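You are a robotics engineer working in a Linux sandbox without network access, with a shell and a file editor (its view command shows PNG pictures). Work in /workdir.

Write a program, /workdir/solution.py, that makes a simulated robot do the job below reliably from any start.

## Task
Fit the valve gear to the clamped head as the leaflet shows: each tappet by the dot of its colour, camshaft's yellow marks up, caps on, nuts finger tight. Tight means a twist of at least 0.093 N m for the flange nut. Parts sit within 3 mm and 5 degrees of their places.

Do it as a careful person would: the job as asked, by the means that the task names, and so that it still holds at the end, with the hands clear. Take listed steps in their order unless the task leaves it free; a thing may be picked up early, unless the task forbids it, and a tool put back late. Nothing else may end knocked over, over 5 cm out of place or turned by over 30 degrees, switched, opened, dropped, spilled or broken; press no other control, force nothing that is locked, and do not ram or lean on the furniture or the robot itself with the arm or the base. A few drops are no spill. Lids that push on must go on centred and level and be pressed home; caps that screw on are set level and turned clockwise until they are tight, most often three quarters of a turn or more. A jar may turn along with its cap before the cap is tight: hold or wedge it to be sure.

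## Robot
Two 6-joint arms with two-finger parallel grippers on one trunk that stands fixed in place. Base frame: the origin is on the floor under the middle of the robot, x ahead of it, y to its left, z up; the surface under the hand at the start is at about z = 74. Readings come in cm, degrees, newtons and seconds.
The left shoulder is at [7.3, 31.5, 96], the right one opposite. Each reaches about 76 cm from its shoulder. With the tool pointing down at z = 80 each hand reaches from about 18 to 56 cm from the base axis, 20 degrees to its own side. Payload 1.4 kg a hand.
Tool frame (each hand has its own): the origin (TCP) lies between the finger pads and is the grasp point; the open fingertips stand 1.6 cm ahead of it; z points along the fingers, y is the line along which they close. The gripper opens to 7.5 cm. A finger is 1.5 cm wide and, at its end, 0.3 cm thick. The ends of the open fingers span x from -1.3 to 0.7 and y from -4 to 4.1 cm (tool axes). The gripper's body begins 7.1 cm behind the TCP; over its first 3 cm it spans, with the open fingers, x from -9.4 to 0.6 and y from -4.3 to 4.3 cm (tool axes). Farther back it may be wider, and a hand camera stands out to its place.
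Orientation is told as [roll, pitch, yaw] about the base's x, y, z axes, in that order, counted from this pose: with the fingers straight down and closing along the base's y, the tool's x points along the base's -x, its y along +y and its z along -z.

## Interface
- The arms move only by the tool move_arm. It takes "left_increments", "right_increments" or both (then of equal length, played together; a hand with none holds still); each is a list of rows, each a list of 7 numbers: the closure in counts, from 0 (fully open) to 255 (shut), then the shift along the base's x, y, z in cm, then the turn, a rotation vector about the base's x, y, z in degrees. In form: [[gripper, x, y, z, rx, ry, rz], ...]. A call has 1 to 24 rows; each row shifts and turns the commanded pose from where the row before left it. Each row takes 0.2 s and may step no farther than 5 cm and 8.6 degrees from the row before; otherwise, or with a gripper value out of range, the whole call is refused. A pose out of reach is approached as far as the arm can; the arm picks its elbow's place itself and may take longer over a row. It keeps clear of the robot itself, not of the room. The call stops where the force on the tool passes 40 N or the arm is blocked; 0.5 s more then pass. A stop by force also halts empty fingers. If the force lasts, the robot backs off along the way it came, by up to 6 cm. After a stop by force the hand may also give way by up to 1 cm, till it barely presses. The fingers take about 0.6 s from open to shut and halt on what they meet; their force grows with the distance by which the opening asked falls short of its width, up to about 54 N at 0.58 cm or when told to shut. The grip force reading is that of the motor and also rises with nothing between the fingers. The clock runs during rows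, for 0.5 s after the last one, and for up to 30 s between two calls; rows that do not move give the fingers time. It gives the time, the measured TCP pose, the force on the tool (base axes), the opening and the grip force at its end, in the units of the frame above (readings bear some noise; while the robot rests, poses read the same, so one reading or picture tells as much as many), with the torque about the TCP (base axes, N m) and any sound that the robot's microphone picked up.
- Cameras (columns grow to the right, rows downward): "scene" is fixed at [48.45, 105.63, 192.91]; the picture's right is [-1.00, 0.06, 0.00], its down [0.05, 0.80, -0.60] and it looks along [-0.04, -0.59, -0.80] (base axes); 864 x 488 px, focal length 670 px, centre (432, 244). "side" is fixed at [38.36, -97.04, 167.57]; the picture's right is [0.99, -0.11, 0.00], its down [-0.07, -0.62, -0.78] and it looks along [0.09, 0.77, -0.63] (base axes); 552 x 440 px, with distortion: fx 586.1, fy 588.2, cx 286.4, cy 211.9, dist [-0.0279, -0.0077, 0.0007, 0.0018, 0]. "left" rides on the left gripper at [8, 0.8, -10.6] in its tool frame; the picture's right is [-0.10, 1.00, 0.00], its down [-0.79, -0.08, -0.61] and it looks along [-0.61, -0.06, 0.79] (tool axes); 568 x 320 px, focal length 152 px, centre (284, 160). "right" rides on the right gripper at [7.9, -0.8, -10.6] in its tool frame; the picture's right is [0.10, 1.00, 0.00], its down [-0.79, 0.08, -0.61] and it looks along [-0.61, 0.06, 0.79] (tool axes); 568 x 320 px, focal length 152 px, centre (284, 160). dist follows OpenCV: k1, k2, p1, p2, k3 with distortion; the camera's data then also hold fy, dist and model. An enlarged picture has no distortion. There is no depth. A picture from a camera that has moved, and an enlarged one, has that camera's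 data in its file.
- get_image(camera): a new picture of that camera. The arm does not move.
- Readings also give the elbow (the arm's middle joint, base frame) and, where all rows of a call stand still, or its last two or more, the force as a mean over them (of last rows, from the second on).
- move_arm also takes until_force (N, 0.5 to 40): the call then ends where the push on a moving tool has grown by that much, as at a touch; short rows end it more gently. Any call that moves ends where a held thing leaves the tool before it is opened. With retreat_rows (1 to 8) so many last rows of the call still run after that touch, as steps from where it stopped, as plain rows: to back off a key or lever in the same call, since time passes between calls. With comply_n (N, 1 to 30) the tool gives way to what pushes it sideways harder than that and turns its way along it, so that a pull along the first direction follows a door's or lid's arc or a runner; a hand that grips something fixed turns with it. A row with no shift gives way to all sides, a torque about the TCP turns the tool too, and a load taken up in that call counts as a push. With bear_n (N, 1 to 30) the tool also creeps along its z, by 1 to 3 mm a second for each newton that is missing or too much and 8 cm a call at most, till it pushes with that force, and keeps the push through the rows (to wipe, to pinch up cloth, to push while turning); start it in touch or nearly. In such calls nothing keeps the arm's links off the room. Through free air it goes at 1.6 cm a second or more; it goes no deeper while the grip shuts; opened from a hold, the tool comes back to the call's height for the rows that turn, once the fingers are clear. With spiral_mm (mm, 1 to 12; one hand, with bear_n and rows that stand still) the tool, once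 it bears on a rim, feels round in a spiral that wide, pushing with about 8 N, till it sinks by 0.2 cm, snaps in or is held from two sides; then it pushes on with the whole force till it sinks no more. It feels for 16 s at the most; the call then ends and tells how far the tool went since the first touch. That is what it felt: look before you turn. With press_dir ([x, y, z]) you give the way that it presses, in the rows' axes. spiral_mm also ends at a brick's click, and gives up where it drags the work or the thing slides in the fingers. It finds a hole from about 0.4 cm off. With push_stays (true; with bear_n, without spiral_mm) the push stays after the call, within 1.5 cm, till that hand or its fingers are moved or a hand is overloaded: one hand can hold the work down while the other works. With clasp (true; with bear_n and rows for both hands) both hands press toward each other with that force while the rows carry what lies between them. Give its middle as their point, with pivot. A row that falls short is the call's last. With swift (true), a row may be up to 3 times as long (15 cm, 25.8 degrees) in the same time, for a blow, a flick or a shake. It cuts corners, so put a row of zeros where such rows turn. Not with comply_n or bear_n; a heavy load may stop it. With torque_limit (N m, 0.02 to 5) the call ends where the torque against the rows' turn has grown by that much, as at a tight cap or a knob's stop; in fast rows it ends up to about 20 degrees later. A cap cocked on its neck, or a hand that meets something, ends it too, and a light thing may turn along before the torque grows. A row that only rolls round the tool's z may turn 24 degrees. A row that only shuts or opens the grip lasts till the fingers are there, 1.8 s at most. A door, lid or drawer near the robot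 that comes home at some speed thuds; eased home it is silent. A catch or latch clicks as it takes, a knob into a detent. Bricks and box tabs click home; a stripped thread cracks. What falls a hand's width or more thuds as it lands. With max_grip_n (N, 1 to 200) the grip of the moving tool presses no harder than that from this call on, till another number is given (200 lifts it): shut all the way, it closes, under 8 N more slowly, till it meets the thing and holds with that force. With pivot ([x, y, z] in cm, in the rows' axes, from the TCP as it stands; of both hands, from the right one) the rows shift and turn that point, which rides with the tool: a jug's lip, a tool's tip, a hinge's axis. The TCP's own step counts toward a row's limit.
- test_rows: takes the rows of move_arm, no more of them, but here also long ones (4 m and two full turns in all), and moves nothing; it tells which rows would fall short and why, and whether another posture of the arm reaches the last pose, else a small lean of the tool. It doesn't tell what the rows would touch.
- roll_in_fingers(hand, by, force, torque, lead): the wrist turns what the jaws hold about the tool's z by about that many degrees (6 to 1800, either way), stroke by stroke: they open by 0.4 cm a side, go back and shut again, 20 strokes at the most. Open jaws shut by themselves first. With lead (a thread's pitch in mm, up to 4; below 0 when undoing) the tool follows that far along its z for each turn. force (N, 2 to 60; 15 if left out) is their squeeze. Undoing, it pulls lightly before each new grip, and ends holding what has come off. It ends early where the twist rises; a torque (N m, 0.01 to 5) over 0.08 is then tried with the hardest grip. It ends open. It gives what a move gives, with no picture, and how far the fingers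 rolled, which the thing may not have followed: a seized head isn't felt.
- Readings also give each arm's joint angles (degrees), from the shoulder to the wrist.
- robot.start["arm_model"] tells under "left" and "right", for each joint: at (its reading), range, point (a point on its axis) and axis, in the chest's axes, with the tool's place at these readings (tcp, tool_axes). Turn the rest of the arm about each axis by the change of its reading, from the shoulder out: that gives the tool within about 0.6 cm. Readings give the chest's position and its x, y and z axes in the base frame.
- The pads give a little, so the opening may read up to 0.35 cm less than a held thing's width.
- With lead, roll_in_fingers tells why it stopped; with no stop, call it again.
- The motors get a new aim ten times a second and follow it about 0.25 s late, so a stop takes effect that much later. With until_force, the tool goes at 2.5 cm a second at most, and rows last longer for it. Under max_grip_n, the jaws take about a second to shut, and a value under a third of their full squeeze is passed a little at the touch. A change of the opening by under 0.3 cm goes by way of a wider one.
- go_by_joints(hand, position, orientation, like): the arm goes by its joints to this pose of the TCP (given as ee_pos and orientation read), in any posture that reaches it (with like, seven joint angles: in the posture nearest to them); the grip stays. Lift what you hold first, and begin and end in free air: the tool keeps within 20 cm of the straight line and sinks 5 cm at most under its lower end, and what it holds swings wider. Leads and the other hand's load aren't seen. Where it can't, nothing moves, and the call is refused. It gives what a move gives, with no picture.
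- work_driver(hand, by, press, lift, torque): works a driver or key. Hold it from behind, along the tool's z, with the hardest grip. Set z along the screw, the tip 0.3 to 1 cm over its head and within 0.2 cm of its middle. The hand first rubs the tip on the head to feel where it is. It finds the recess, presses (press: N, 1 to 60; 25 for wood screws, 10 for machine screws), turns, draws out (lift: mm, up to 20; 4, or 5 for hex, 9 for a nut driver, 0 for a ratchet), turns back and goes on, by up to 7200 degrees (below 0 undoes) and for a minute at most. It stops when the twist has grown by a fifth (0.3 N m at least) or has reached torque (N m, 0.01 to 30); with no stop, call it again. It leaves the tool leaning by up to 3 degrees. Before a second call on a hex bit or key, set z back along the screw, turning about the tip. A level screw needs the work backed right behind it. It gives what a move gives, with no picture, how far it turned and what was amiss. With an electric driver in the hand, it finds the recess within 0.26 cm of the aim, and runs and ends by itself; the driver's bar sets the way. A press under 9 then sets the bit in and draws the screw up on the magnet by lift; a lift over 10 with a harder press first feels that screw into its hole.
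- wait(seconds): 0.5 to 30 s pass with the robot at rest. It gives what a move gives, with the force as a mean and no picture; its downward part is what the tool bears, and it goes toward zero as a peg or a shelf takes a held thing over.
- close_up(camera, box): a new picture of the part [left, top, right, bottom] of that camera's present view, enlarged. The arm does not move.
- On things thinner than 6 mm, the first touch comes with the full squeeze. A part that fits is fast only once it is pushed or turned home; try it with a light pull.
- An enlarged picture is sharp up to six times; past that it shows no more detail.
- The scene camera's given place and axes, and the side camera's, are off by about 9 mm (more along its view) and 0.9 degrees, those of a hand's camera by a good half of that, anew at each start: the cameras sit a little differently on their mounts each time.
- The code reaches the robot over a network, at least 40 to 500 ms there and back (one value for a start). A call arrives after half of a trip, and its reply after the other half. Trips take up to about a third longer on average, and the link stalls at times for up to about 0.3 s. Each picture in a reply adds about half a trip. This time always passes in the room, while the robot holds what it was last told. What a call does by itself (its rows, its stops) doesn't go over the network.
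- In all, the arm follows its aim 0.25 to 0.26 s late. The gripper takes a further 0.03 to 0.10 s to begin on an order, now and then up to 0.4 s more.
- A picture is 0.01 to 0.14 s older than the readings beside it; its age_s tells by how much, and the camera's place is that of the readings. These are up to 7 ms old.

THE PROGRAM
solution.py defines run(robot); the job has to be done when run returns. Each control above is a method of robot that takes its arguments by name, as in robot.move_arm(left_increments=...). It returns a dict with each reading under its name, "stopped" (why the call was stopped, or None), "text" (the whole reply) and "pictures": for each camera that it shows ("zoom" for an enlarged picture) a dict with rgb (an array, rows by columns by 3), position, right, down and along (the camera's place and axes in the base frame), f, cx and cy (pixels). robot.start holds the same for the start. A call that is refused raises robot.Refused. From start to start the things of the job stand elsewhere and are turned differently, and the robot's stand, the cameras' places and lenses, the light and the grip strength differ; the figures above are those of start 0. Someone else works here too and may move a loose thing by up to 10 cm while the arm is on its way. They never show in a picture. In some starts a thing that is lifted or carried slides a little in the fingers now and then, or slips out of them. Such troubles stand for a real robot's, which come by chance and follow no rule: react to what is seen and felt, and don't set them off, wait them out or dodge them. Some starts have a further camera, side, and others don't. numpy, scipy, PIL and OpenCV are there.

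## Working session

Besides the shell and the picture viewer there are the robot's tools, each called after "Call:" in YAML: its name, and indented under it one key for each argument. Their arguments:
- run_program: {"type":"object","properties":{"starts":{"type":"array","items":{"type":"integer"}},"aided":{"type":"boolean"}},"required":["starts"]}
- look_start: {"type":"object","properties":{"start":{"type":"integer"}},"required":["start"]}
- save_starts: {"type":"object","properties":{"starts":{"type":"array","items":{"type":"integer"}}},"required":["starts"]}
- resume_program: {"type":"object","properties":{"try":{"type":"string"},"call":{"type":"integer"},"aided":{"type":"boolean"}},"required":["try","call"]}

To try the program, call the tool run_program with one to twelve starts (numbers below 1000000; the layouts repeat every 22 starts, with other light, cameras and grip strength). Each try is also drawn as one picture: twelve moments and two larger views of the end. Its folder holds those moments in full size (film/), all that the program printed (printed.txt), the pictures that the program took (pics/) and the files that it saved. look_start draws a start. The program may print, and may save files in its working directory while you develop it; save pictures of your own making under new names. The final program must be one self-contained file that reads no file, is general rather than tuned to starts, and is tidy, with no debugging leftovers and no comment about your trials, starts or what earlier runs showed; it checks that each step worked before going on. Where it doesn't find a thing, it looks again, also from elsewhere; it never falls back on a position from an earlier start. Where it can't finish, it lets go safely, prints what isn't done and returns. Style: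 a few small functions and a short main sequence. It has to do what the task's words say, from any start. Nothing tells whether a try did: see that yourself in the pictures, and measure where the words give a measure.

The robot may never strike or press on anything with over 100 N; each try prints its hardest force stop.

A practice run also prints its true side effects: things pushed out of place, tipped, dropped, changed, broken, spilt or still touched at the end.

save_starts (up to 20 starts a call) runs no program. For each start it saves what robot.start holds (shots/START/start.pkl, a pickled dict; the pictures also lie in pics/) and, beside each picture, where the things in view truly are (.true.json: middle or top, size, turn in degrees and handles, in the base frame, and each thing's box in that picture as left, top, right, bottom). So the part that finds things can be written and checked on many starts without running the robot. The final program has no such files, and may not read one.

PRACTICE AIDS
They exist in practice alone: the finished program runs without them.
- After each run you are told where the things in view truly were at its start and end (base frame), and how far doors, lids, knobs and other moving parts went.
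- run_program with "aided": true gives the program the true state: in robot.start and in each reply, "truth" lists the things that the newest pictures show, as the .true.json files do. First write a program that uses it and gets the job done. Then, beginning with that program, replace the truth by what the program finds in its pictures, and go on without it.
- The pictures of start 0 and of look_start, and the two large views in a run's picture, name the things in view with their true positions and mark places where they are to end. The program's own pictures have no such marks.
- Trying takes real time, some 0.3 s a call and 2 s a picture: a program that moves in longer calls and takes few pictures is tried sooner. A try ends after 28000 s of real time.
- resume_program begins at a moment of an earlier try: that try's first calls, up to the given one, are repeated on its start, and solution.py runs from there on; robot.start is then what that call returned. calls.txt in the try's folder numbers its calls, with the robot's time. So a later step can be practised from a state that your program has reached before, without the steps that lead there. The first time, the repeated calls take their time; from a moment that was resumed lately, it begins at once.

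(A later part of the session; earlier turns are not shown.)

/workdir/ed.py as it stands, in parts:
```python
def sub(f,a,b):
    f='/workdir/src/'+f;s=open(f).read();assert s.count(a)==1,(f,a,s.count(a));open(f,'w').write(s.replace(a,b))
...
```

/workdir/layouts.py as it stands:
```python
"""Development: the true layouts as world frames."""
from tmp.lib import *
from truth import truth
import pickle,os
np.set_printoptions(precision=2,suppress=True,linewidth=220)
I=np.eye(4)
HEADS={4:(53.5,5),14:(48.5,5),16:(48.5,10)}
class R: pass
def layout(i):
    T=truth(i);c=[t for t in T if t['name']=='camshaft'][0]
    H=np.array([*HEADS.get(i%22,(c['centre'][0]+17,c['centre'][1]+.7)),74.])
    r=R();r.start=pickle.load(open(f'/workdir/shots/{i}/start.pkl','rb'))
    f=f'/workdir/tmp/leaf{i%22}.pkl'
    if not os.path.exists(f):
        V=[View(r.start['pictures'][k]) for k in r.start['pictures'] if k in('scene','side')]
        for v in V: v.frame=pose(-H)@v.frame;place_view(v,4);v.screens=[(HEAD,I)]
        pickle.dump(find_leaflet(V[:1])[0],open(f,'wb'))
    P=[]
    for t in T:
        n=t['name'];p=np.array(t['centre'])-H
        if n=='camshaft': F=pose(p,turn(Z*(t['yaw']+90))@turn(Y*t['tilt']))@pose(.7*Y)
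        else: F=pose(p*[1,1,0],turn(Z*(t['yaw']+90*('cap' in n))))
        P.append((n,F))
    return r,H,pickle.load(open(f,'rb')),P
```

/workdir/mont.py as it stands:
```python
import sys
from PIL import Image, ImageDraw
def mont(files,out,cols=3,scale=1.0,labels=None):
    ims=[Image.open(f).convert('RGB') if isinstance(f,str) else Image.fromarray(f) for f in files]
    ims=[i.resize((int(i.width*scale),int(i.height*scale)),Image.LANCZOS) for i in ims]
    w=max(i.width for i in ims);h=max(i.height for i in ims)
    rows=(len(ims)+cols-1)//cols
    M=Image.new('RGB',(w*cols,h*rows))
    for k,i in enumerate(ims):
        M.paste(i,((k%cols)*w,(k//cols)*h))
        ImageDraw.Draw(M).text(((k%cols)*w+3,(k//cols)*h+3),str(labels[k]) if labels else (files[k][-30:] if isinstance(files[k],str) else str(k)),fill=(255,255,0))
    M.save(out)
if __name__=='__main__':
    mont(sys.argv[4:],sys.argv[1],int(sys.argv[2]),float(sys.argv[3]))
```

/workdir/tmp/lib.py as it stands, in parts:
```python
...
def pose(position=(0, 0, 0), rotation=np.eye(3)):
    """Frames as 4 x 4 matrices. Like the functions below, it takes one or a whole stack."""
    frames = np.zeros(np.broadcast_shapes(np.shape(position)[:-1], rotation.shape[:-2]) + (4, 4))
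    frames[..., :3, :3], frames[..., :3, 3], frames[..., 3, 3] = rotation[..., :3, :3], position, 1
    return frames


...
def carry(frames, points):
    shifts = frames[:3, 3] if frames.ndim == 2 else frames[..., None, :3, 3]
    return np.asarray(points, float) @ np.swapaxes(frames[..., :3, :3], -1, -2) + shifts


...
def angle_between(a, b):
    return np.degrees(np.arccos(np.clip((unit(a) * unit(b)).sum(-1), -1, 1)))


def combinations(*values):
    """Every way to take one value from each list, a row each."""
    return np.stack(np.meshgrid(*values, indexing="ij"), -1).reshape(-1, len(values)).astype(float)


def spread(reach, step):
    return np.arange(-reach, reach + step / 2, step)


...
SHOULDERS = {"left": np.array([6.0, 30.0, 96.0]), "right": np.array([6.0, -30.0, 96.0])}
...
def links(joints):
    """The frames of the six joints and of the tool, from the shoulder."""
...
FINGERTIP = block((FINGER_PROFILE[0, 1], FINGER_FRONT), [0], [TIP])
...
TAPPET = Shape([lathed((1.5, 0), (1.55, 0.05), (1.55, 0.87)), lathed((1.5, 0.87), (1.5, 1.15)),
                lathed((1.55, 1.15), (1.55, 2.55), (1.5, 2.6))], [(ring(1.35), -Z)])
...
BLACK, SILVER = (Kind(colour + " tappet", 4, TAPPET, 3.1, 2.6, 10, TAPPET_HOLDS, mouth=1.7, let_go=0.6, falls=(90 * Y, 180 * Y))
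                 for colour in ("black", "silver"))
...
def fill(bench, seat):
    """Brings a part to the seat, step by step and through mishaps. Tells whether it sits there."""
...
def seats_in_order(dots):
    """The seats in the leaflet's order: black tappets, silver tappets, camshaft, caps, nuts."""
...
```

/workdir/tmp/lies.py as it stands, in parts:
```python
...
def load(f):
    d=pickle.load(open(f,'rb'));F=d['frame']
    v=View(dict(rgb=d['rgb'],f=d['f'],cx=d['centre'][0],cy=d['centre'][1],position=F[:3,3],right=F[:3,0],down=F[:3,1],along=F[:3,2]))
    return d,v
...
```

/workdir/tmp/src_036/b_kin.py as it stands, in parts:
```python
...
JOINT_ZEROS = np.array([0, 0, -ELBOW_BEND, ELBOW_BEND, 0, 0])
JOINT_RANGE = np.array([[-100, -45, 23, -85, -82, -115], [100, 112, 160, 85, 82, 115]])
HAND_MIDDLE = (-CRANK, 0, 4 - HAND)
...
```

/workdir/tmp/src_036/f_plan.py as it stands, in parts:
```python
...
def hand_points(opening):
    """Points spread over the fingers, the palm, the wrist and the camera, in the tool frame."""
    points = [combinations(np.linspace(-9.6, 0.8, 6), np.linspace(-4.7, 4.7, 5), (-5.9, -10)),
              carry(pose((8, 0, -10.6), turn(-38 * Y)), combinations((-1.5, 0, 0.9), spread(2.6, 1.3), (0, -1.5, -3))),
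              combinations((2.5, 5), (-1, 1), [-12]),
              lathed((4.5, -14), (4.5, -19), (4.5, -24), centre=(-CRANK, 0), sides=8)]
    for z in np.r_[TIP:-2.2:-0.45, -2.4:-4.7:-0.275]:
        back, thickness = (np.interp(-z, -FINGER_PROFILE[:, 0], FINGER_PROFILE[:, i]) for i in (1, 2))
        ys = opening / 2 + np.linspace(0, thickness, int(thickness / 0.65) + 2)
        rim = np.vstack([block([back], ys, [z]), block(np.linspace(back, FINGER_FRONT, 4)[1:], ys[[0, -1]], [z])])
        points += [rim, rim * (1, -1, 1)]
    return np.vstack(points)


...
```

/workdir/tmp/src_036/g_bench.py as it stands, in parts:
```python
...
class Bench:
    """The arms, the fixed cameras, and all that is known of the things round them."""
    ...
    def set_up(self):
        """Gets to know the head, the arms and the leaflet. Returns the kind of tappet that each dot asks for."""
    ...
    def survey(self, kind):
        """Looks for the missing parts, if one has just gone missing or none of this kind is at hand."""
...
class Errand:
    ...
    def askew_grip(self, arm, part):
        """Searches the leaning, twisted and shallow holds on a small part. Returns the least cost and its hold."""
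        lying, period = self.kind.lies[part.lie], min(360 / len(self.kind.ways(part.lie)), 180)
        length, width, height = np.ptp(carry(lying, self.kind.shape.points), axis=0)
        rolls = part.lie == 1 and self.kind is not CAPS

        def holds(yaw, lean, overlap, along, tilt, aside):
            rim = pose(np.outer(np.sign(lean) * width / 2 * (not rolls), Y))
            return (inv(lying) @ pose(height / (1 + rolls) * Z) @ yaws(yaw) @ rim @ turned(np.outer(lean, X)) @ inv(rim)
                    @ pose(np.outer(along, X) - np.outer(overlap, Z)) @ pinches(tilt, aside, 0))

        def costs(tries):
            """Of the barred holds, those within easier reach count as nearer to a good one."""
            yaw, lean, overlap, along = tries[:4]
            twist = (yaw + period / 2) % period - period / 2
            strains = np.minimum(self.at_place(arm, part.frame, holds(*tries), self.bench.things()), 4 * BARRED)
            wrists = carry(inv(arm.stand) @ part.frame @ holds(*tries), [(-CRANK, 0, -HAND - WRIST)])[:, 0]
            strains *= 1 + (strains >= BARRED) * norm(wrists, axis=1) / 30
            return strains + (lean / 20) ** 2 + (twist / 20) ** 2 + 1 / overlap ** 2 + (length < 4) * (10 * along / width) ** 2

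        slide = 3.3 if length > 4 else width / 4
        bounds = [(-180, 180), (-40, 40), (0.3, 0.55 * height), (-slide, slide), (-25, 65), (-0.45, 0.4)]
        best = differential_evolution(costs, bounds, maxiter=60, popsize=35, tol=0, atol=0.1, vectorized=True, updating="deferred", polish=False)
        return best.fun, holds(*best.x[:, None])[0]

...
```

```bash
cd /workdir; for s in 84 18; do cut -c1-220 runs/037_start$s/log.txt | grep -v survey; echo; done; ls runs/037_start18/pics | tail -30 | tr '\n' ' '
```

```text
52 67s set up [ 48.13 -20.    74.  ] [ 22.39   0.35   0.    -0.     0.   -17.77] ['s', 'b', 'b', 's', 's', 'b', 'b', 's']
69 72s   identify None None [  7.79  37.58   1.53 -70.44  68.53  70.44] 0.36
80 72s   identify None None [  7.78  37.58   1.52 -70.01  68.81  70.01] 0.35
91 72s DRAW [25.96 27.    2.46] cost 3.200153094378902 -28.662549939916055 50.0 100.0 [-18.71  86.27  29.6   16.91  -9.03 102.27]
95 120s   measure True [-0.35  0.6  -0.    0.    0.    0.  ] 0.75 lie 0 rival 0.77
97 124s   glide RAISED 2 [ 0.42 -0.17  1.83] [-3.7  1.7  2.6] [-19.22  91.83  13.77  26.    -8.74 102.19]
97 124s end real 144 cpu 42

53 66s set up [ 48.57 -21.5   74.  ] [ 22.29   0.48   0.    -0.    -0.   -17.56] ['s', 'b', 'b', 's', 's', 'b', 'b', 's']
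57 72s   identify None None [ -0.82 -25.97   0.01  -0.    -0.    86.14] 0.56
60 72s   identify None None [-10.82 -11.61   0.92  89.8    7.08   7.08] 0.42
62 72s   identify None None [-23.49 -16.07   3.79  -9.08  89.67   9.08] 0.19
64 72s   identify None None [ -0.85 -25.97   0.01   0.    -0.    38.18] 0.54
69 72s   identify None None [-10.85 -11.61   0.92  89.8    7.04   7.04] 0.42
70 72s   identify None None [-19.93 -14.66   0.89  87.83  23.1   23.1 ] 0.19
78 72s   identify None None [  20.12  -20.1     1.61  109.71   30.55 -109.71] 0.19
81 72s   identify None None [ -0.82 -25.97   0.01  -0.    -0.    86.05] 0.59
82 72s   identify None None [  20.12  -20.09    1.61  109.58   30.73 -109.58] 0.18
83 72s   identify None None [-10.89 -11.61   0.92  89.8    7.     7.  ] 0.42
86 72s   identify None None [ -0.82 -25.97   0.01  -0.    -0.    85.98] 0.59
116 137s DRAW [25.92 26.78  2.55] cost 3.156281768125557 -29.847473185657176 50.0 100.0 [-18.63  85.92  30.22  16.89  -9.96 103.  ]
119 146s   measure True [-0.42  0.06  0.08  0.    0.   -0.  ] 0.79 lie 0 rival 0.77
124 154s   glide  5 [-0.23  0.19 -0.11]
125 155s touch [ 0.06 -0.14  0.2 ] [0.8 0.5 0.3]
126 157s press [-0.06  0.11 -0.43] [ 2.  -0.7  2.3]
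128 158s drag 1 [-0.38  0.04  2.28] [-4.7  2.   3.1]
129 161s drag 2 [-1.74  0.7   0.04] [ 2.7 -1.3  1.7]
130 162s drag 3 [-2.8   1.09 -0.16] [ 1.6 -0.3  2.4]
131 164s drag 4 [-4.66  1.66 -2.06] [ 1.9 -1.2  1.1]
146 174s   identify None None [-11.19 -11.5    0.9   89.82   6.68   6.68] 0.42
147 174s   identify None None [ -4.1  -24.1    1.52  72.3   67.29 -72.3 ] 0.33
149 174s   identify None None [-23.89 -16.08   3.78  -8.55  89.7    8.55] 0.20
151 174s   identify None None [-10.92 -11.46   0.91  89.82   6.68   6.68] 0.41
152 174s   identify None None [ -2.79 -23.72   0.87  89.98   2.41   2.41] 0.27
156 174s   identify None None [-10.85 -11.45   0.91  89.82   6.64   6.64] 0.40
157 174s   identify None None [ -2.78 -23.72   0.87  89.98   2.39   2.39] 0.28
159 174s   identify None None [-19.94 -13.62   2.04 -92.64 154.33   0.  ] 0.20
161 174s   identify None None [ -2.81 -23.72   0.88  89.98   2.41   2.41] 0.28
163 174s   identify black tappet 1 [ 22.92  27.97   1.54  19.8   88.41 -19.8 ] 0.57
163 174s MOVED [-3.4   1.33  1.52] 1
163 174s DRAW [ 9.02 26.33  2.55] cost 3.3742157641101462 -41.00565738061259 55.0 0.0 [-18.99  50.38  97.03 -17.73 -19.29   8.81]
166 210s   measure True [ 0.15  0.35 -0.12  0.    0.    0.  ] 0.63 lie 0 rival 0.62
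172 219s   glide  6 [ 0.13  0.09 -0.  ]
173 221s touch [-0.19 -0.12  0.03] [-1.9  0.6  1.9]
174 222s press [-0.09  0.14 -0.07] [-0.2  0.7  2.7]
176 224s drag 1 [-0.8   0.44 -0.08] [ 0.6 -0.8  2.8]
177 226s drag 2 [-1.73  0.88 -0.09] [ 1.7 -1.7  2.7]
178 227s drag 3 [-4.04  1.78 -1.98] [ 0.7 -0.3 -1.6]
179 230s drag 4 [-5.3   2.47 -2.29] [0.5 0.4 0. ]
193 238s   identify None None [-10.98 -11.46   0.91  89.82   6.65   6.65] 0.41
194 238s   identify None None [ -4.11 -24.1    1.52  72.3   67.29 -72.3 ] 0.32
196 238s   identify None None [-20.28 -13.42   2.03 -96.14 152.17  -0.  ] 0.20
198 238s   identify None None [-10.96 -11.45   0.91  89.82   6.71   6.71] 0.41
199 238s   identify None None [ -2.82 -23.71   0.88  89.98   2.48   2.48] 0.27
203 238s   identify None None [-10.96 -11.45   0.91  89.82   6.7    6.7 ] 0.41
204 238s   identify None None [ -2.81 -23.72   0.88  89.98   2.42   2.42] 0.28
206 238s   identify None None [-23.95 -16.12   3.78  -8.4   89.72   8.4 ] 0.19
208 238s   identify None None [ -2.82 -23.72   0.87  89.98   2.41   2.41] 0.28
210 238s   identify silver tappet 0 [ 8.68 26.41 -0.05  0.   -0.    0.  ] 0.69
210 238s MOVED [-0.13  0.41  0.12] 0
210 238s DRAW [ 7.73 37.75  2.55] cost 10.118667850955658 -40.28334184906867 70.0 -80.0 [  4.14  58.32 109.6  -48.12 -42.48 -65.42]
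213 271s   measure True [ 0.05  0.33 -0.13  0.    0.    0.  ] 0.69 lie 0 rival 0.68
217 277s   glide  4 [ 0.02 -0.    0.06]
218 279s touch [ 0.09 -0.04  0.08] [-0.6  0.9  1.2]
219 280s press [-0.01  0.07 -0.33] [ 0.4 -0.7  3.2]
221 282s drag 1 [-0.8   0.36 -0.28] [ 1.5 -0.3  0.1]
222 284s drag 2 [-2.3   0.58 -0.72] [0.  0.8 1.1]
223 286s drag 3 [-3.83  0.81 -1.79] [ 0.8  0.3 -0.9]
224 288s drag 4 [-4.69  1.1  -1.9 ] [ 1.2 -0.6 -1.3]
238 296s   identify None None [-10.89 -11.44   0.91  89.82   6.69   6.69] 0.40
239 296s   identify None None [ -4.1  -24.09   1.52  72.33  67.27 -72.33] 0.31
241 296s   identify None None [ -20.31  -13.41    2.01   96.   -152.26    0.  ] 0.20
243 296s   identify None None [-10.84 -11.43   0.91  89.82   6.71   6.71] 0.40
244 296s   identify None None [ -2.81 -23.71   0.87  89.98   2.43   2.43] 0.28
248 296s   identify None None [-10.83 -11.43   0.91  89.82   6.73   6.73] 0.41
249 296s   identify None None [ -2.82 -23.71   0.87  89.98   2.38   2.38] 0.29
251 296s   identify None None [-22.86 -17.75   3.79 -50.33  79.42  50.33] 0.19
253 296s   identify None None [ -2.81 -23.71   0.88  89.98   2.41   2.41] 0.28
255 296s   identify silver tappet 0 [ 7.67 37.73 -0.05  0.   -0.    0.  ] 0.66
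255 296s MOVED [0.04 0.3  0.13] 0
255 296s DRAW [-0.42 25.72  2.51] cost 4.90849271518336 -56.45058875802141 60.0 -40.0 [-15.27  44.47 116.85 -31.11 -36.17 -20.57]
258 334s   measure True [-0.52  0.44 -0.19  0.    0.   -0.  ] 0.70 lie 0 rival 0.71
263 342s   glide  5 [ 0.03  0.08 -0.04]
264 344s touch [-0.1  -0.02 -0.06] [-2.1  0.1  0.6]
265 345s press [-0.04  0.04 -0.12] [0.5 0.8 2.5]
267 347s drag 1 [-0.96  0.51 -0.12] [-0.2 -1.2 -0.1]
268 348s drag 2 [-1.87  1.01 -0.33] [ 0.6 -0.3  0. ]
269 350s drag 3 [-3.1   1.73 -0.95] [ 0.3  0.4 -1.2]
270 352s drag 4 [-3.89  2.4  -0.93] [ 1.3 -0.5 -0.9]
284 360s   identify None None [-10.9  -11.43   0.91  89.82   6.73   6.73] 0.40
285 360s   identify None None [ -4.09 -24.08   1.52  72.42  67.21 -72.42] 0.33
287 360s   identify None None [-22.84 -17.77   3.78 -50.7   79.26  50.7 ] 0.21
289 360s   identify None None [-10.84 -11.42   0.91  89.81   6.78   6.78] 0.41
290 360s   identify None None [ -2.8  -23.7    0.88  89.98   2.43   2.43] 0.28
294 360s   identify None None [-10.82 -11.42   0.92  89.82   6.76   6.76] 0.41
295 360s   identify None None [ -2.8  -23.7    0.88  89.98   2.46   2.46] 0.28
297 360s   identify None None [-24.   -16.06   3.78  -8.62  89.7    8.62] 0.19
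299 360s   identify None None [ -2.79 -23.7    0.87  89.98   2.43   2.43] 0.28
313 397s   identify black tappet 0 [-0.25 25.6  -0.05 -0.   -0.    0.  ] 0.76
313 397s MOVED [-0.27  0.42  0.23] 0
313 397s end real 519 cpu 173

335_zoom.json 335_zoom.png 336_zoom.json 336_zoom.png 337_zoom.json 337_zoom.png 338_zoom.json 338_zoom.png 340_zoom.json 340_zoom.png 341_zoom.json 341_zoom.png 342_zoom.json 342_zoom.png 343_zoom.json 343_zoom.png 344_zoom.json 344_zoom.png 345_zoom.json 345_zoom.png 346_zoom.json 346_zoom.png 347_zoom.json 347_zoom.png 348_zoom.json 348_zoom.png 351_zoom.json 351_zoom.png 352_zoom.json 352_zoom.png 
```

```bash
cd /workdir; for r in runs/03[2-6]_start*; do grep -A6 "loose lean [56]" $r/log.txt | grep "PICK.*lean [56]\|picked\|glide" | cut -c1-170 | sed "s#^#${r#runs/} #"; done; cat tmp/far.py; python3 - <<'E'
import pickle
s=pickle.load(open('shots/18/start.pkl','rb'))
for j in s['arm_model']['left']['joints'] if 'joints' in s['arm_model']['left'] else s['arm_model']['left'].items(): print(j)
E
```

```text
034_start62 245 422s  PICK left black tappet lie 0 [ 25.96  26.79  -0.06   0.     0.   170.  ] loose lean 59 [-17.  89.  22.  12.  -3.  -3.]
034_start62 250 447s   picked RAISED [4.5]
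036_start84 249 395s  PICK left black tappet lie 0 [ 25.96  27.    -0.14   0.     0.   170.  ] loose lean 58 [-18.  89.  23.  12.  -1.  -4.]
036_start84 254 425s   picked RAISED [4.51]
036_start84 255 429s  PICK left black tappet lie 0 [ 26.36  26.38  -0.03   0.     0.   170.  ] loose lean 59 [-18.  90.  23.  11.  -7.  29.]
036_start84 268 466s   glide RAISED 8 [-0.02  0.07 -0.15] [ 4.5 -2.   0.2] [-18.09  90.26  22.52  10.99  -6.79  28.95]
036_start84 268 466s   picked RAISED [4.51]
036_start84 269 468s  PICK left black tappet lie 0 [ 26.47  26.57   0.01   0.     0.   170.  ] loose lean 59 [-19.  90.  23.  11.  -5.  28.]
036_start84 285 509s   glide  11 [-0.06 -0.09  0.01]
036_start84 286 510s   picked RAISED [0.0]
036_start86 1694 3267s  PICK left nut lie 0 [-12.65  -9.19   0.     0.     0.    24.99] loose lean 50 [-44.  35. 131. -27. -32.  23.]
036_start86 1707 3309s   glide  7 [-0.04  0.    0.06]
036_start86 1709 3313s   picked  [1.2]
036_start86 1716 3331s   glide  5 [ 0.02 -0.06 -0.04]
import sys;sys.path.insert(0,'/workdir')
from layouts import *
import tmp.lib as lib,time
r,H,L,P=layout(18);b=Bench(r);b.head=H;b.leaflet=L
for a in b.arms: a.stand=pose(-H)@a.stand;a.joints=a.joints_at(pose(-H)@PARKED[a.side])
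D=lib.differential_evolution
def de(*a,**k):
    r=D(*a,**k);print('   x',r.x);return r
lib.differential_evolution=de
print(H,step_of(L))
for dx in (0,.5,1,1.5,2):
    p=Part(BLACK,pose((25.9+dx,26.7,0)));b.parts=[p];e=Errand(b,Seat(BLACK,(0,11.9,6.4)),0);a=b.arms[0];t=time.time()
    c,h=e.askew_grip(a,p);T=p.frame@h;pts=hand_points(4.5);rm=room_around(carry(T,pts)[:,None],b.things())
    print(dx,'%.1f'%c,'lean',angle_between(T[:3,2],-Z).round(),a.joints_at(T).round(),a.joints_at(backed(T,HOVER)).round(),rm.min(),pts[rm.argmin()],carry(T,pts)[:,2].min(),'%.0fs'%(time.time()-t))
('at', [0.17, 4.58, 0.0, 91.04, 84.67, 90.34, -0.12])
('range', [[-148.0, 173.0], [-88.0, 118.0], [0.0, 0.0], [2.0, 175.0], [-88.0, 88.0], [2.0, 178.0], [-118.0, 118.0]])
('point', [[6.0, 30.0, -4.09], [8.0, 29.99, 0.0], [8.0, 29.99, 0.0], [10.11, 29.99, 26.32], [35.08, 29.91, 29.89], [38.99, 29.9, 22.47], [35.02, 29.93, 18.96]])
('axis', [[0.0, 0.0, -1.0], [0.003, 1.0, 0.0], [0.0, 0.0, 0.0], [0.003, 1.0, 0.0], [0.003, 1.0, 0.0], [1.0, -0.003, -0.005], [0.005, -0.0059, 1.0]])
('slides', [False, False, False, False, False, False, False])
('tcp', [30.56, 30.03, 5.88])
('tool_axes', [[-1.0, 0.005, 0.005], [0.0051, 1.0, 0.0059], [-0.005, 0.0059, -1.0]])
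```

```bash
cd /workdir; python3 tmp/far.py; cat runs/034_start62/printed.txt | uniq -c -f1 | head; grep -v "^.* identify" runs/035_start62/log.txt | cut -c1-160 | tail -22;  grep -v "^.* identify" runs/035_start45/log.txt | cut -c1-160 | tail -12; grep -v "^.* identify" runs/035_start49/log.txt | cut -c1-160 | tail -12
```

```text
[ 48.5 -20.   74. ] [ 22.49   0.66   0.     0.    -0.   -17.06]
   x [-19.34  -0.07   1.21  -0.11  55.86  -0.39]
0 5.7 lean 56.0 [-19.  87.  27.  10.  -1.   0.] [-19.  77.  39.   9.  -1.   0.] 0.6945916334624584 [-1.19  2.25  1.15] 0.186547784921969 3s
   x [-18.71   0.11   1.07  -0.14  58.19   0.29]
0.5 6.9 lean 58.0 [-19.  88.  25.   9.   0.   0.] [-19.  77.  38.   6.   0.   0.] 0.6961701840439645 [-0.59  2.25  1.15] 0.17796086550055135 4s
   x [-19.48   0.03   0.86  -0.26  59.13   0.29]
1 8.5 lean 59.0 [-18.  89.  23.   9.  -1.   1.] [-18.  78.  37.   6.  -1.   1.] 0.4777501569154303 [ 10.56  -2.6  -12.41] 0.11943753922885758 4s
   x [-17.39   0.07   0.63  -0.44  60.33   0.4 ]
1.5 11.7 lean 60.0 [-19.  89.  23.   8.   1.  -1.] [-19.  78.  38.   4.   1.  -1.] 0.28214045593198556 [ 10.56  -2.6  -12.41] 0.07053511398299639 4s
   x [-18.95   0.06   0.48  -0.77  60.82   0.38]
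2 18.0 lean 61.0 [-18.  89.  23.   7.  -1.   0.] [-18.  78.  38.   4.  -1.   0.] 0.2674844233615943 [ 10.56  -2.6  -12.41] 0.06687110584039857 4s
      1 250 black tappet at x = 0, y = 11.9: it stood differently from how it had seemed
     19 251 black tappet at x = 0, y = 11.9: no hand could reach one
      1 255 Not done: black tappet at x = 0, y = 11.9; silver tappet at x = 0, y = -16; silver tappet at x = 0, y = -2.6; silver tappet at x = 0, y = 2.6; silver tappet at x = 0, y = 16; camshaft at x = 0, y = 0; cap at x = 0, y = 0; cap at x = 0, y = -19.5; cap at x = 0, y = 19.5; nut at x = 2.7, y = 0; nut at x = -2.7, y = 0; nut at x = 2.7, y = -19.5; nut at x = -2.7, y = -19.5; nut at x = 2.7, y = 19.5; nut at x = -2.7, y = 19.5
51 80s set up [ 49.21 -18.75  74.  ] [ 22.59   0.98   0.     0.    -0.   -17.45] ['s', 'b', 'b', 's', 's', 'b', 'b', 's']
84 87s survey cam(-17.0,0.1) nut(-8.3,-23.4) nut(-1.0,-25.9) nut(-23.2,-28.6) nut(-5.9,-30.3) nut(-10.9,-36.4) cap(0.6,-36.5) bla(-22.0,30.8) bla(-5.9,30.7) sil
85 147s place [ -0.27  41.27   6.65 -29.74 110.99  19.31] 3.0 [-25.19  34.28 130.04 -33.04  47.59 -35.13]
87 154s h 0.0 tip 5.93 lowest 1.43 eye 3.79 lean 65.9 [-1.2 -0.2  0.6]
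88 156s h -0.25 tip 5.67 lowest 1.13 eye 3.49 lean 66.0 [-0.5  0.   1.2]
89 157s h -0.5 tip 5.41 lowest 0.91 eye 3.26 lean 65.9 [0.4 0.1 1.9]
90 159s h -0.75 tip 5.19 lowest 0.62 eye 2.98 lean 66.1 [ 0.3 -1.  -0.1]
91 161s h -1.0 tip 4.9 lowest 0.40 eye 2.75 lean 65.9 [-0.1 -0.1  0.9]
92 162s h -1.25 tip 4.69 lowest 0.15 eye 2.51 lean 66.0 [-0.4 -0.3  0.6]
93 164s h -1.5 tip 4.45 lowest -0.05 eye 2.31 lean 65.9 [0.  0.7 0.9]
94 166s h -1.75 tip 4.24 lowest -0.29 eye 2.06 lean 66.0 [ 0.5 -1.   0.7]
95 167s h -2.0 tip 3.8 lowest -0.68 eye 1.69 lean 65.8 [0.9 0.1 1.1]
96 169s h -2.25 tip 3.71 lowest -0.79 eye 1.56 lean 65.9 [-0.3 -0.7  1.3]
97 170s h -2.5 tip 3.67 lowest -0.86 eye 1.49 lean 66.0 [-1.7  0.1  3.8]
98 172s h -2.75 tip 3.66 lowest -0.87 eye 1.49 lean 66.0 [-2.1  1.6  6.5]
99 174s h -3.0 tip 3.63 lowest -0.87 eye 1.48 lean 65.9 [-3.5  0.5  9.5]
100 177s h -3.25 tip 3.57 lowest -0.91 eye 1.45 lean 65.8 [-5.1  2.  12.4]
101 179s h -3.5 tip 3.58 lowest -0.91 eye 1.45 lean 65.8 [-3.5 -0.3 16. ]
103 182s end real 154 cpu 51
122 185s h -1.5 tip 4.53 lowest -0.01 eye 1.93 lean 66.0 [-0.8 -0.4  1.2]
123 187s h -1.75 tip 4.37 lowest -0.18 eye 1.77 lean 66.0 [-0.4  0.6  1. ]
124 188s h -2.0 tip 4.14 lowest -0.43 eye 1.51 lean 66.1 [-0.6 -0.7  0.6]
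125 190s h -2.25 tip 3.94 lowest -0.55 eye 1.39 lean 65.8 [ 0.  -0.2  1.4]
126 192s h -2.5 tip 3.64 lowest -0.82 eye 1.11 lean 65.8 [ 0.  -0.2  0.9]
127 193s h -2.75 tip 3.38 lowest -1.08 eye 0.85 lean 65.8 [ 0.1 -0.2  0.6]
128 195s h -3.0 tip 3.33 lowest -1.13 eye 0.80 lean 65.8 [-2.1 -2.4  3.9]
129 197s h -3.25 tip 3.29 lowest -1.14 eye 0.80 lean 65.6 [-2.6 -2.   7.6]
130 198s h -3.5 tip 3.29 lowest -1.15 eye 0.79 lean 65.6 [-2.9 -2.2 11.7]
131 201s h -3.75 tip 3.29 lowest -1.15 eye 0.79 lean 65.6 [-3.1 -2.3 12.7]
132 203s h -4.0 tip 3.27 lowest -1.20 eye 0.75 lean 65.7 [-4.3 -3.4 17. ]
134 205s end real 197 cpu 69
54 73s set up [42.99  4.81 74.  ] [ 19.46   3.71   0.     0.    -0.   -17.83] ['s', 'b', 'b', 's', 's', 'b', 'b', 's']
54 73s park right there was no free way
54 73s end real 49 cpu 7
```

```bash
cd /workdir; cat > tmp/chk84.py <<'E'
import sys;sys.path.insert(0,'/workdir/tmp')
from lib import *
np.set_printoptions(precision=2,suppress=True,linewidth=200)
for j in ([-18.09,90.26,22.52,10.99,-6.79,28.95],[-18,89,23,12,-1,-4],[-19,87,27,10,-1,0],[-19,89,23,8,1,-1]):
    T=pose(SHOULDERS['left'])@links(np.array(j,float))[-1]
    print(j,'tcp',T[:3,3],'tips',carry(T,FINGERTIP),'lean %.1f'%angle_between(T[:3,2],-Z),'radial',norm(carry(T,FINGERTIP)[:,:2]-(6,30),axis=1))
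print(norm(np.array((74.4,6.7))-(6,30)))
E
python3 tmp/chk84.py; ls runs/036_start84/keep | awk -F_ '$1>=249 && $1<=292'; python3 mont.py tmp/m.png 3 0.9 runs/036_start84/keep/02{52,54,58,60,72,74}_measure.jpg
```

```text
[-18.09, 90.26, 22.52, 10.99, -6.79, 28.95] tcp [73.78  8.02 75.3 ] tips [[75.18  6.98 74.98]
 [74.82  7.78 73.96]] lean 56.5 radial [72.91 72.31]
[-18, 89, 23, 12, -1, -4] tcp [73.17  7.55 75.78] tips [[74.83  7.03 75.5 ]
 [74.09  7.18 74.39]] lean 56.0 radial [72.56 71.81]
[-19, 87, 27, 10, -1, 0] tcp [72.7   6.73 75.82] tips [[74.34  6.13 75.55]
 [73.63  6.38 74.43]] lean 56.0 radial [72.39 71.63]
[-19, 89, 23, 8, 1, -1] tcp [74.11  6.77 77.03] tips [[75.79  6.24 76.88]
 [75.15  6.43 75.71]] lean 60.0 radial [73.73 73.05]
72.259601438148
0254_measure.jpg
0258_measure.jpg
0260_measure.jpg
0272_measure.jpg
0274_measure.jpg
0291_identify.jpg
0291_identify.pklTraceback (most recent call last):
  File "/workdir/mont.py", line 14, in <module>
    mont(sys.argv[4:],sys.argv[1],int(sys.argv[2]),float(sys.argv[3]))
    ~~~~^^^^^^^^^^^^^^^^^^^^^^^^^^^^^^^^^^^^^^^^^^^^^^^^^^^^^^^^^^^^^^
  File "/workdir/mont.py", line 4, in mont
    ims=[Image.open(f).convert('RGB') if isinstance(f,str) else Image.fromarray(f) for f in files]
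         ~~~~~~~~~~^^^
    fp = builtins.open(filename, "rb")
FileNotFoundError: [Errno 2] No such file or directory: 'runs/036_start84/keep/0252_measure.jpg'
```

View /workdir/tmp/m.png

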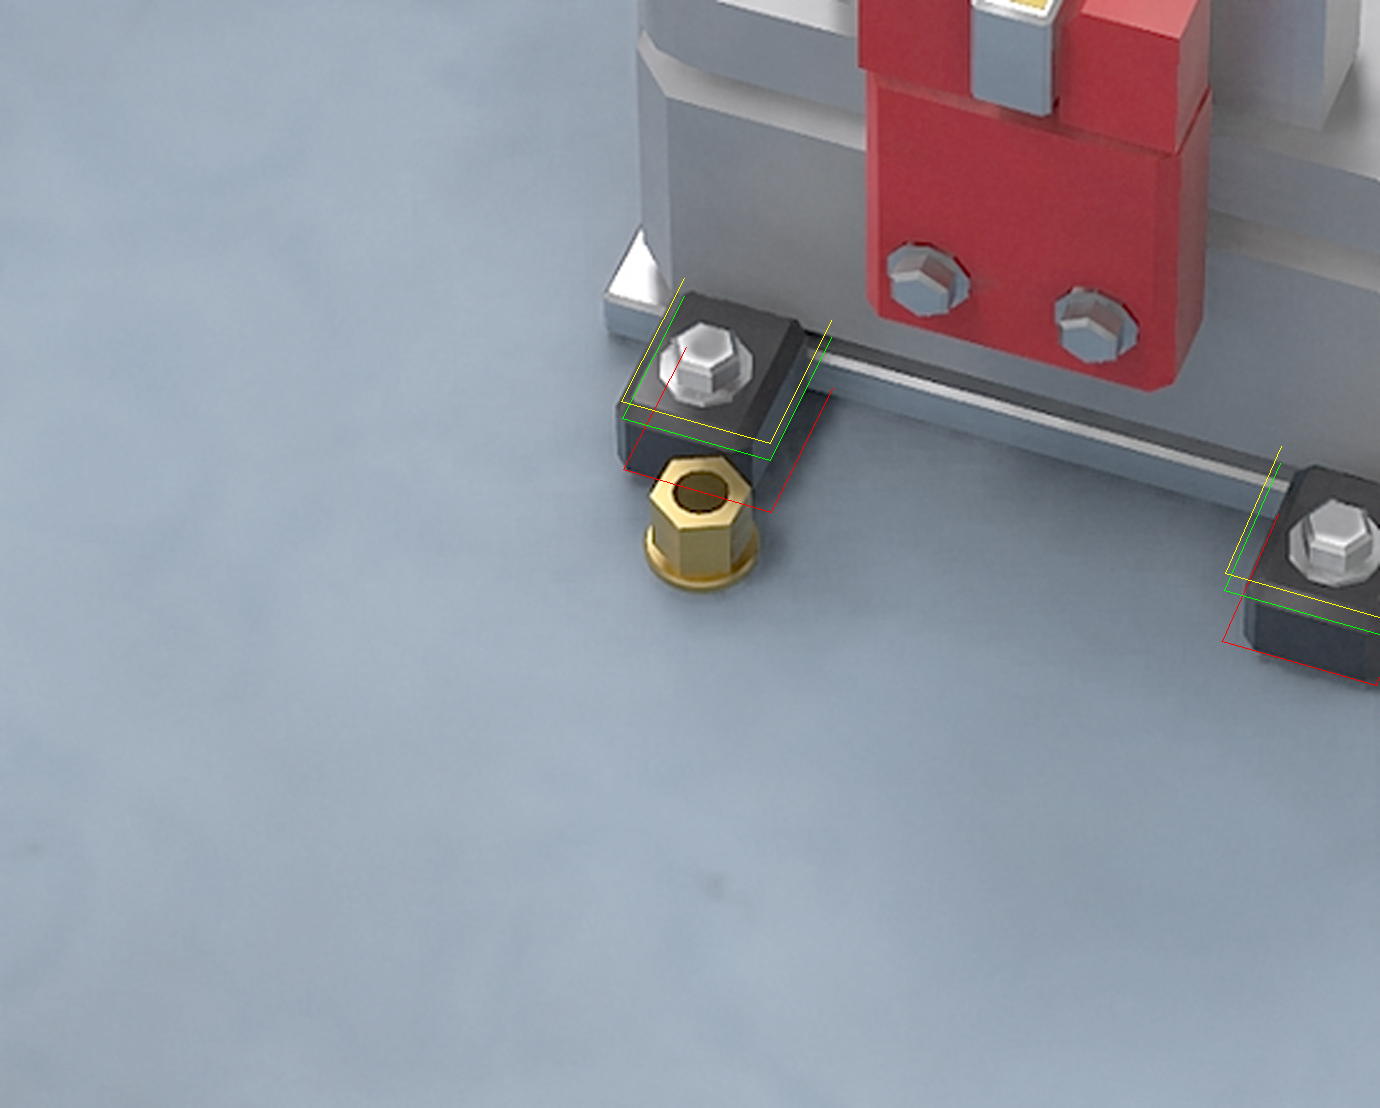

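```bash
cd /workdir; python3 mont.py tmp/m.png 3 0.9 runs/036_start84/keep/02{54,58,60,72,74}_measure.jpg runs/036_start84/keep/0291_identify.jpg; awk '$1>=249 && $1<=256' runs/036_start84/log.txt | cut -c1-200
```

```text
249 395s  PICK left black tappet lie 0 [ 25.96  27.    -0.14   0.     0.   170.  ] loose lean 58 [-18.  89.  23.  12.  -1.  -4.]
254 425s   measure True [-0.5   0.55  0.11  0.    0.   -0.  ] 0.74 lie 0 rival 0.74
254 425s   picked RAISED [4.51]
254 425s ## black tappet at x = 0, y = 11.9: it stood differently from how it had seemed
255 429s  PICK left black tappet lie 0 [ 26.36  26.38  -0.03   0.     0.   170.  ] loose lean 59 [-18.  90.  23.  11.  -7.  29.]
```

View /workdir/tmp/m.png

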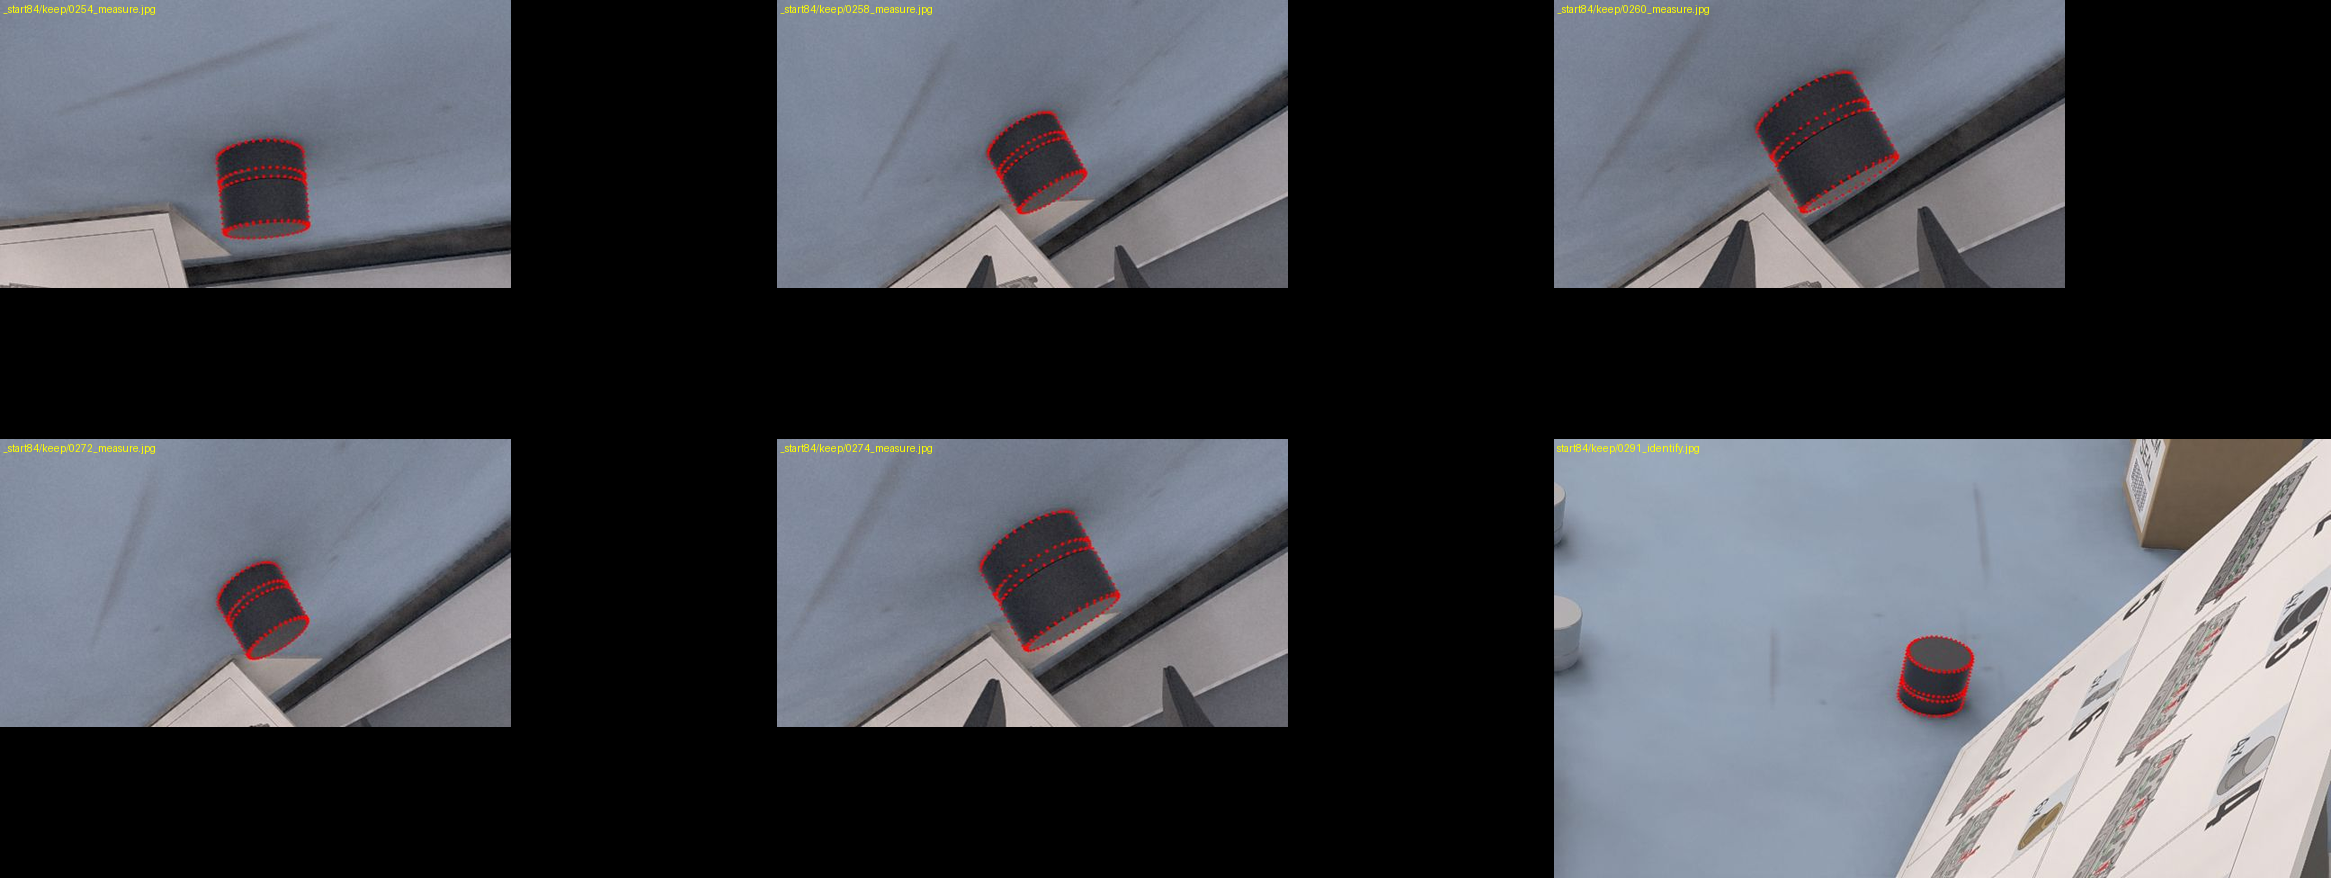

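```bash
cd /workdir; cat > tmp/e1.py <<'E'
from ed import *
sub('src/g_bench.py',"return strains + (lean / 20) ** 2","return strains + (lean / 10) ** 2")
sub('src/g_bench.py',"maxiter=60, popsize=35","maxiter=90, popsize=35")
sub('src/f_plan.py',"combinations((-1.5, 0, 0.9), spread(2.6, 1.3), (0, -1.5, -3))","combinations((-1.5, 0, 0.7), spread(2.6, 1.3), (0, -1.5, -3))")
sub('src/b_kin.py',"[-100, -45, 23,","[-100, -45, 22,")
E
PYTHONPATH=. python3 tmp/e1.py; cat ed.py | head -20; cat > x6.py <<'E'
def main(robot):
    import pickle
    b=Bench(robot);seats=seats_in_order(b.set_up());b.survey(BLACK)
    far=max(b.parts,key=lambda p:p.frame[0,3]*(p.kind.shape is TAPPET))
    for p in b.parts: p.fitted=p is not far
    b.parts.sort(key=lambda p:p is not far)
    global differential_evolution
    D=differential_evolution
    def de(*a,**k):
        r=D(*a,**k);log('   DE',r.x,round(r.fun,1),r.nit);return r
    differential_evolution=de
    fill(b,[s for s in seats if s.kind is far.kind][-1])
E
python3 mk.py x6.py; python3 -c "import dev;dev.load()"; python3 tmp/far.py
```

```text
def sub(f,a,b):
    f='/workdir/src/'+f;s=open(f).read();assert s.count(a)==1,(f,a,s.count(a));open(f,'w').write(s.replace(a,b))
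def between(f,a,b,new):
    f='/workdir/src/'+f;s=open(f).read();assert s.count(a)==1,(f,a,s.count(a));i=s.index(a);j=s.index(b,i) if b else len(s);open(f,'w').write(s[:i]+new+s[j:])
[ 48.5 -20.   74. ] [ 22.49   0.66   0.     0.    -0.   -17.06]
   x [-18.76  -0.1    1.27  -0.08  55.78  -0.38]
0 5.7 lean 56.0 [-19.  87.  26.  11.  -0.  -0.] [-19.  77.  38.   9.  -0.  -0.] 0.6468340078592121 [ 10.56   2.6  -12.41] 0.16170850196480302 3s
   x [-19.12   0.08   1.01  -0.15  57.41  -0.08]
0.5 6.8 lean 57.0 [-19.  88.  24.  10.  -0.   0.] [-19.  78.  38.   8.  -0.   0.] 0.6806731120889555 [ 10.56  -2.6  -12.41] 0.17016827802223888 4s
   x [-18.54  -0.03   0.82  -0.25  59.38   0.38]
1 8.5 lean 59.0 [-19.  89.  24.   8.  -0.  -0.] [-19.  78.  38.   5.  -0.  -0.] 0.6346184795356749 [ 10.56   2.6  -12.41] 0.1586546198839187 4s
   x [-18.69   0.11   0.65  -0.48  60.17   0.39]
1.5 11.7 lean 60.0 [-18.  89.  23.   8.  -0.   0.] [-18.  78.  38.   5.  -0.   0.] 0.34914844187740535 [ 10.56  -2.6  -12.41] 0.08728711046935134 4s
   x [  8.19 -30.3    0.41  -0.73  54.47   0.39]
2 21.9 lean 60.0 [-18.  90.  23.   7.   5. -39.] [-17.  76.  45.  -1.   4. -38.] 0.11717245092068573 [0.6  2.25 1.6 ] 0.029870582332039763 5sTraceback (most recent call last):
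  File "/workdir/tmp/e1.py", line 2, in <module>
    sub('src/g_bench.py',"return strains + (lean / 20) ** 2","return strains + (lean / 10) ** 2")
    ~~~^^^^^^^^^^^^^^^^^^^^^^^^^^^^^^^^^^^^^^^^^^^^^^^^^^^^^^^^^^^^^^^^^^^^^^^^^^^^^^^^^^^^^^^^^^
  File "/workdir/ed.py", line 2, in sub
    f='/workdir/src/'+f;s=open(f).read();assert s.count(a)==1,(f,a,s.count(a));open(f,'w').write(s.replace(a,b))
                          ~~~~^^^
FileNotFoundError: [Errno 2] No such file or directory: '/workdir/src/src/g_bench.py'
```

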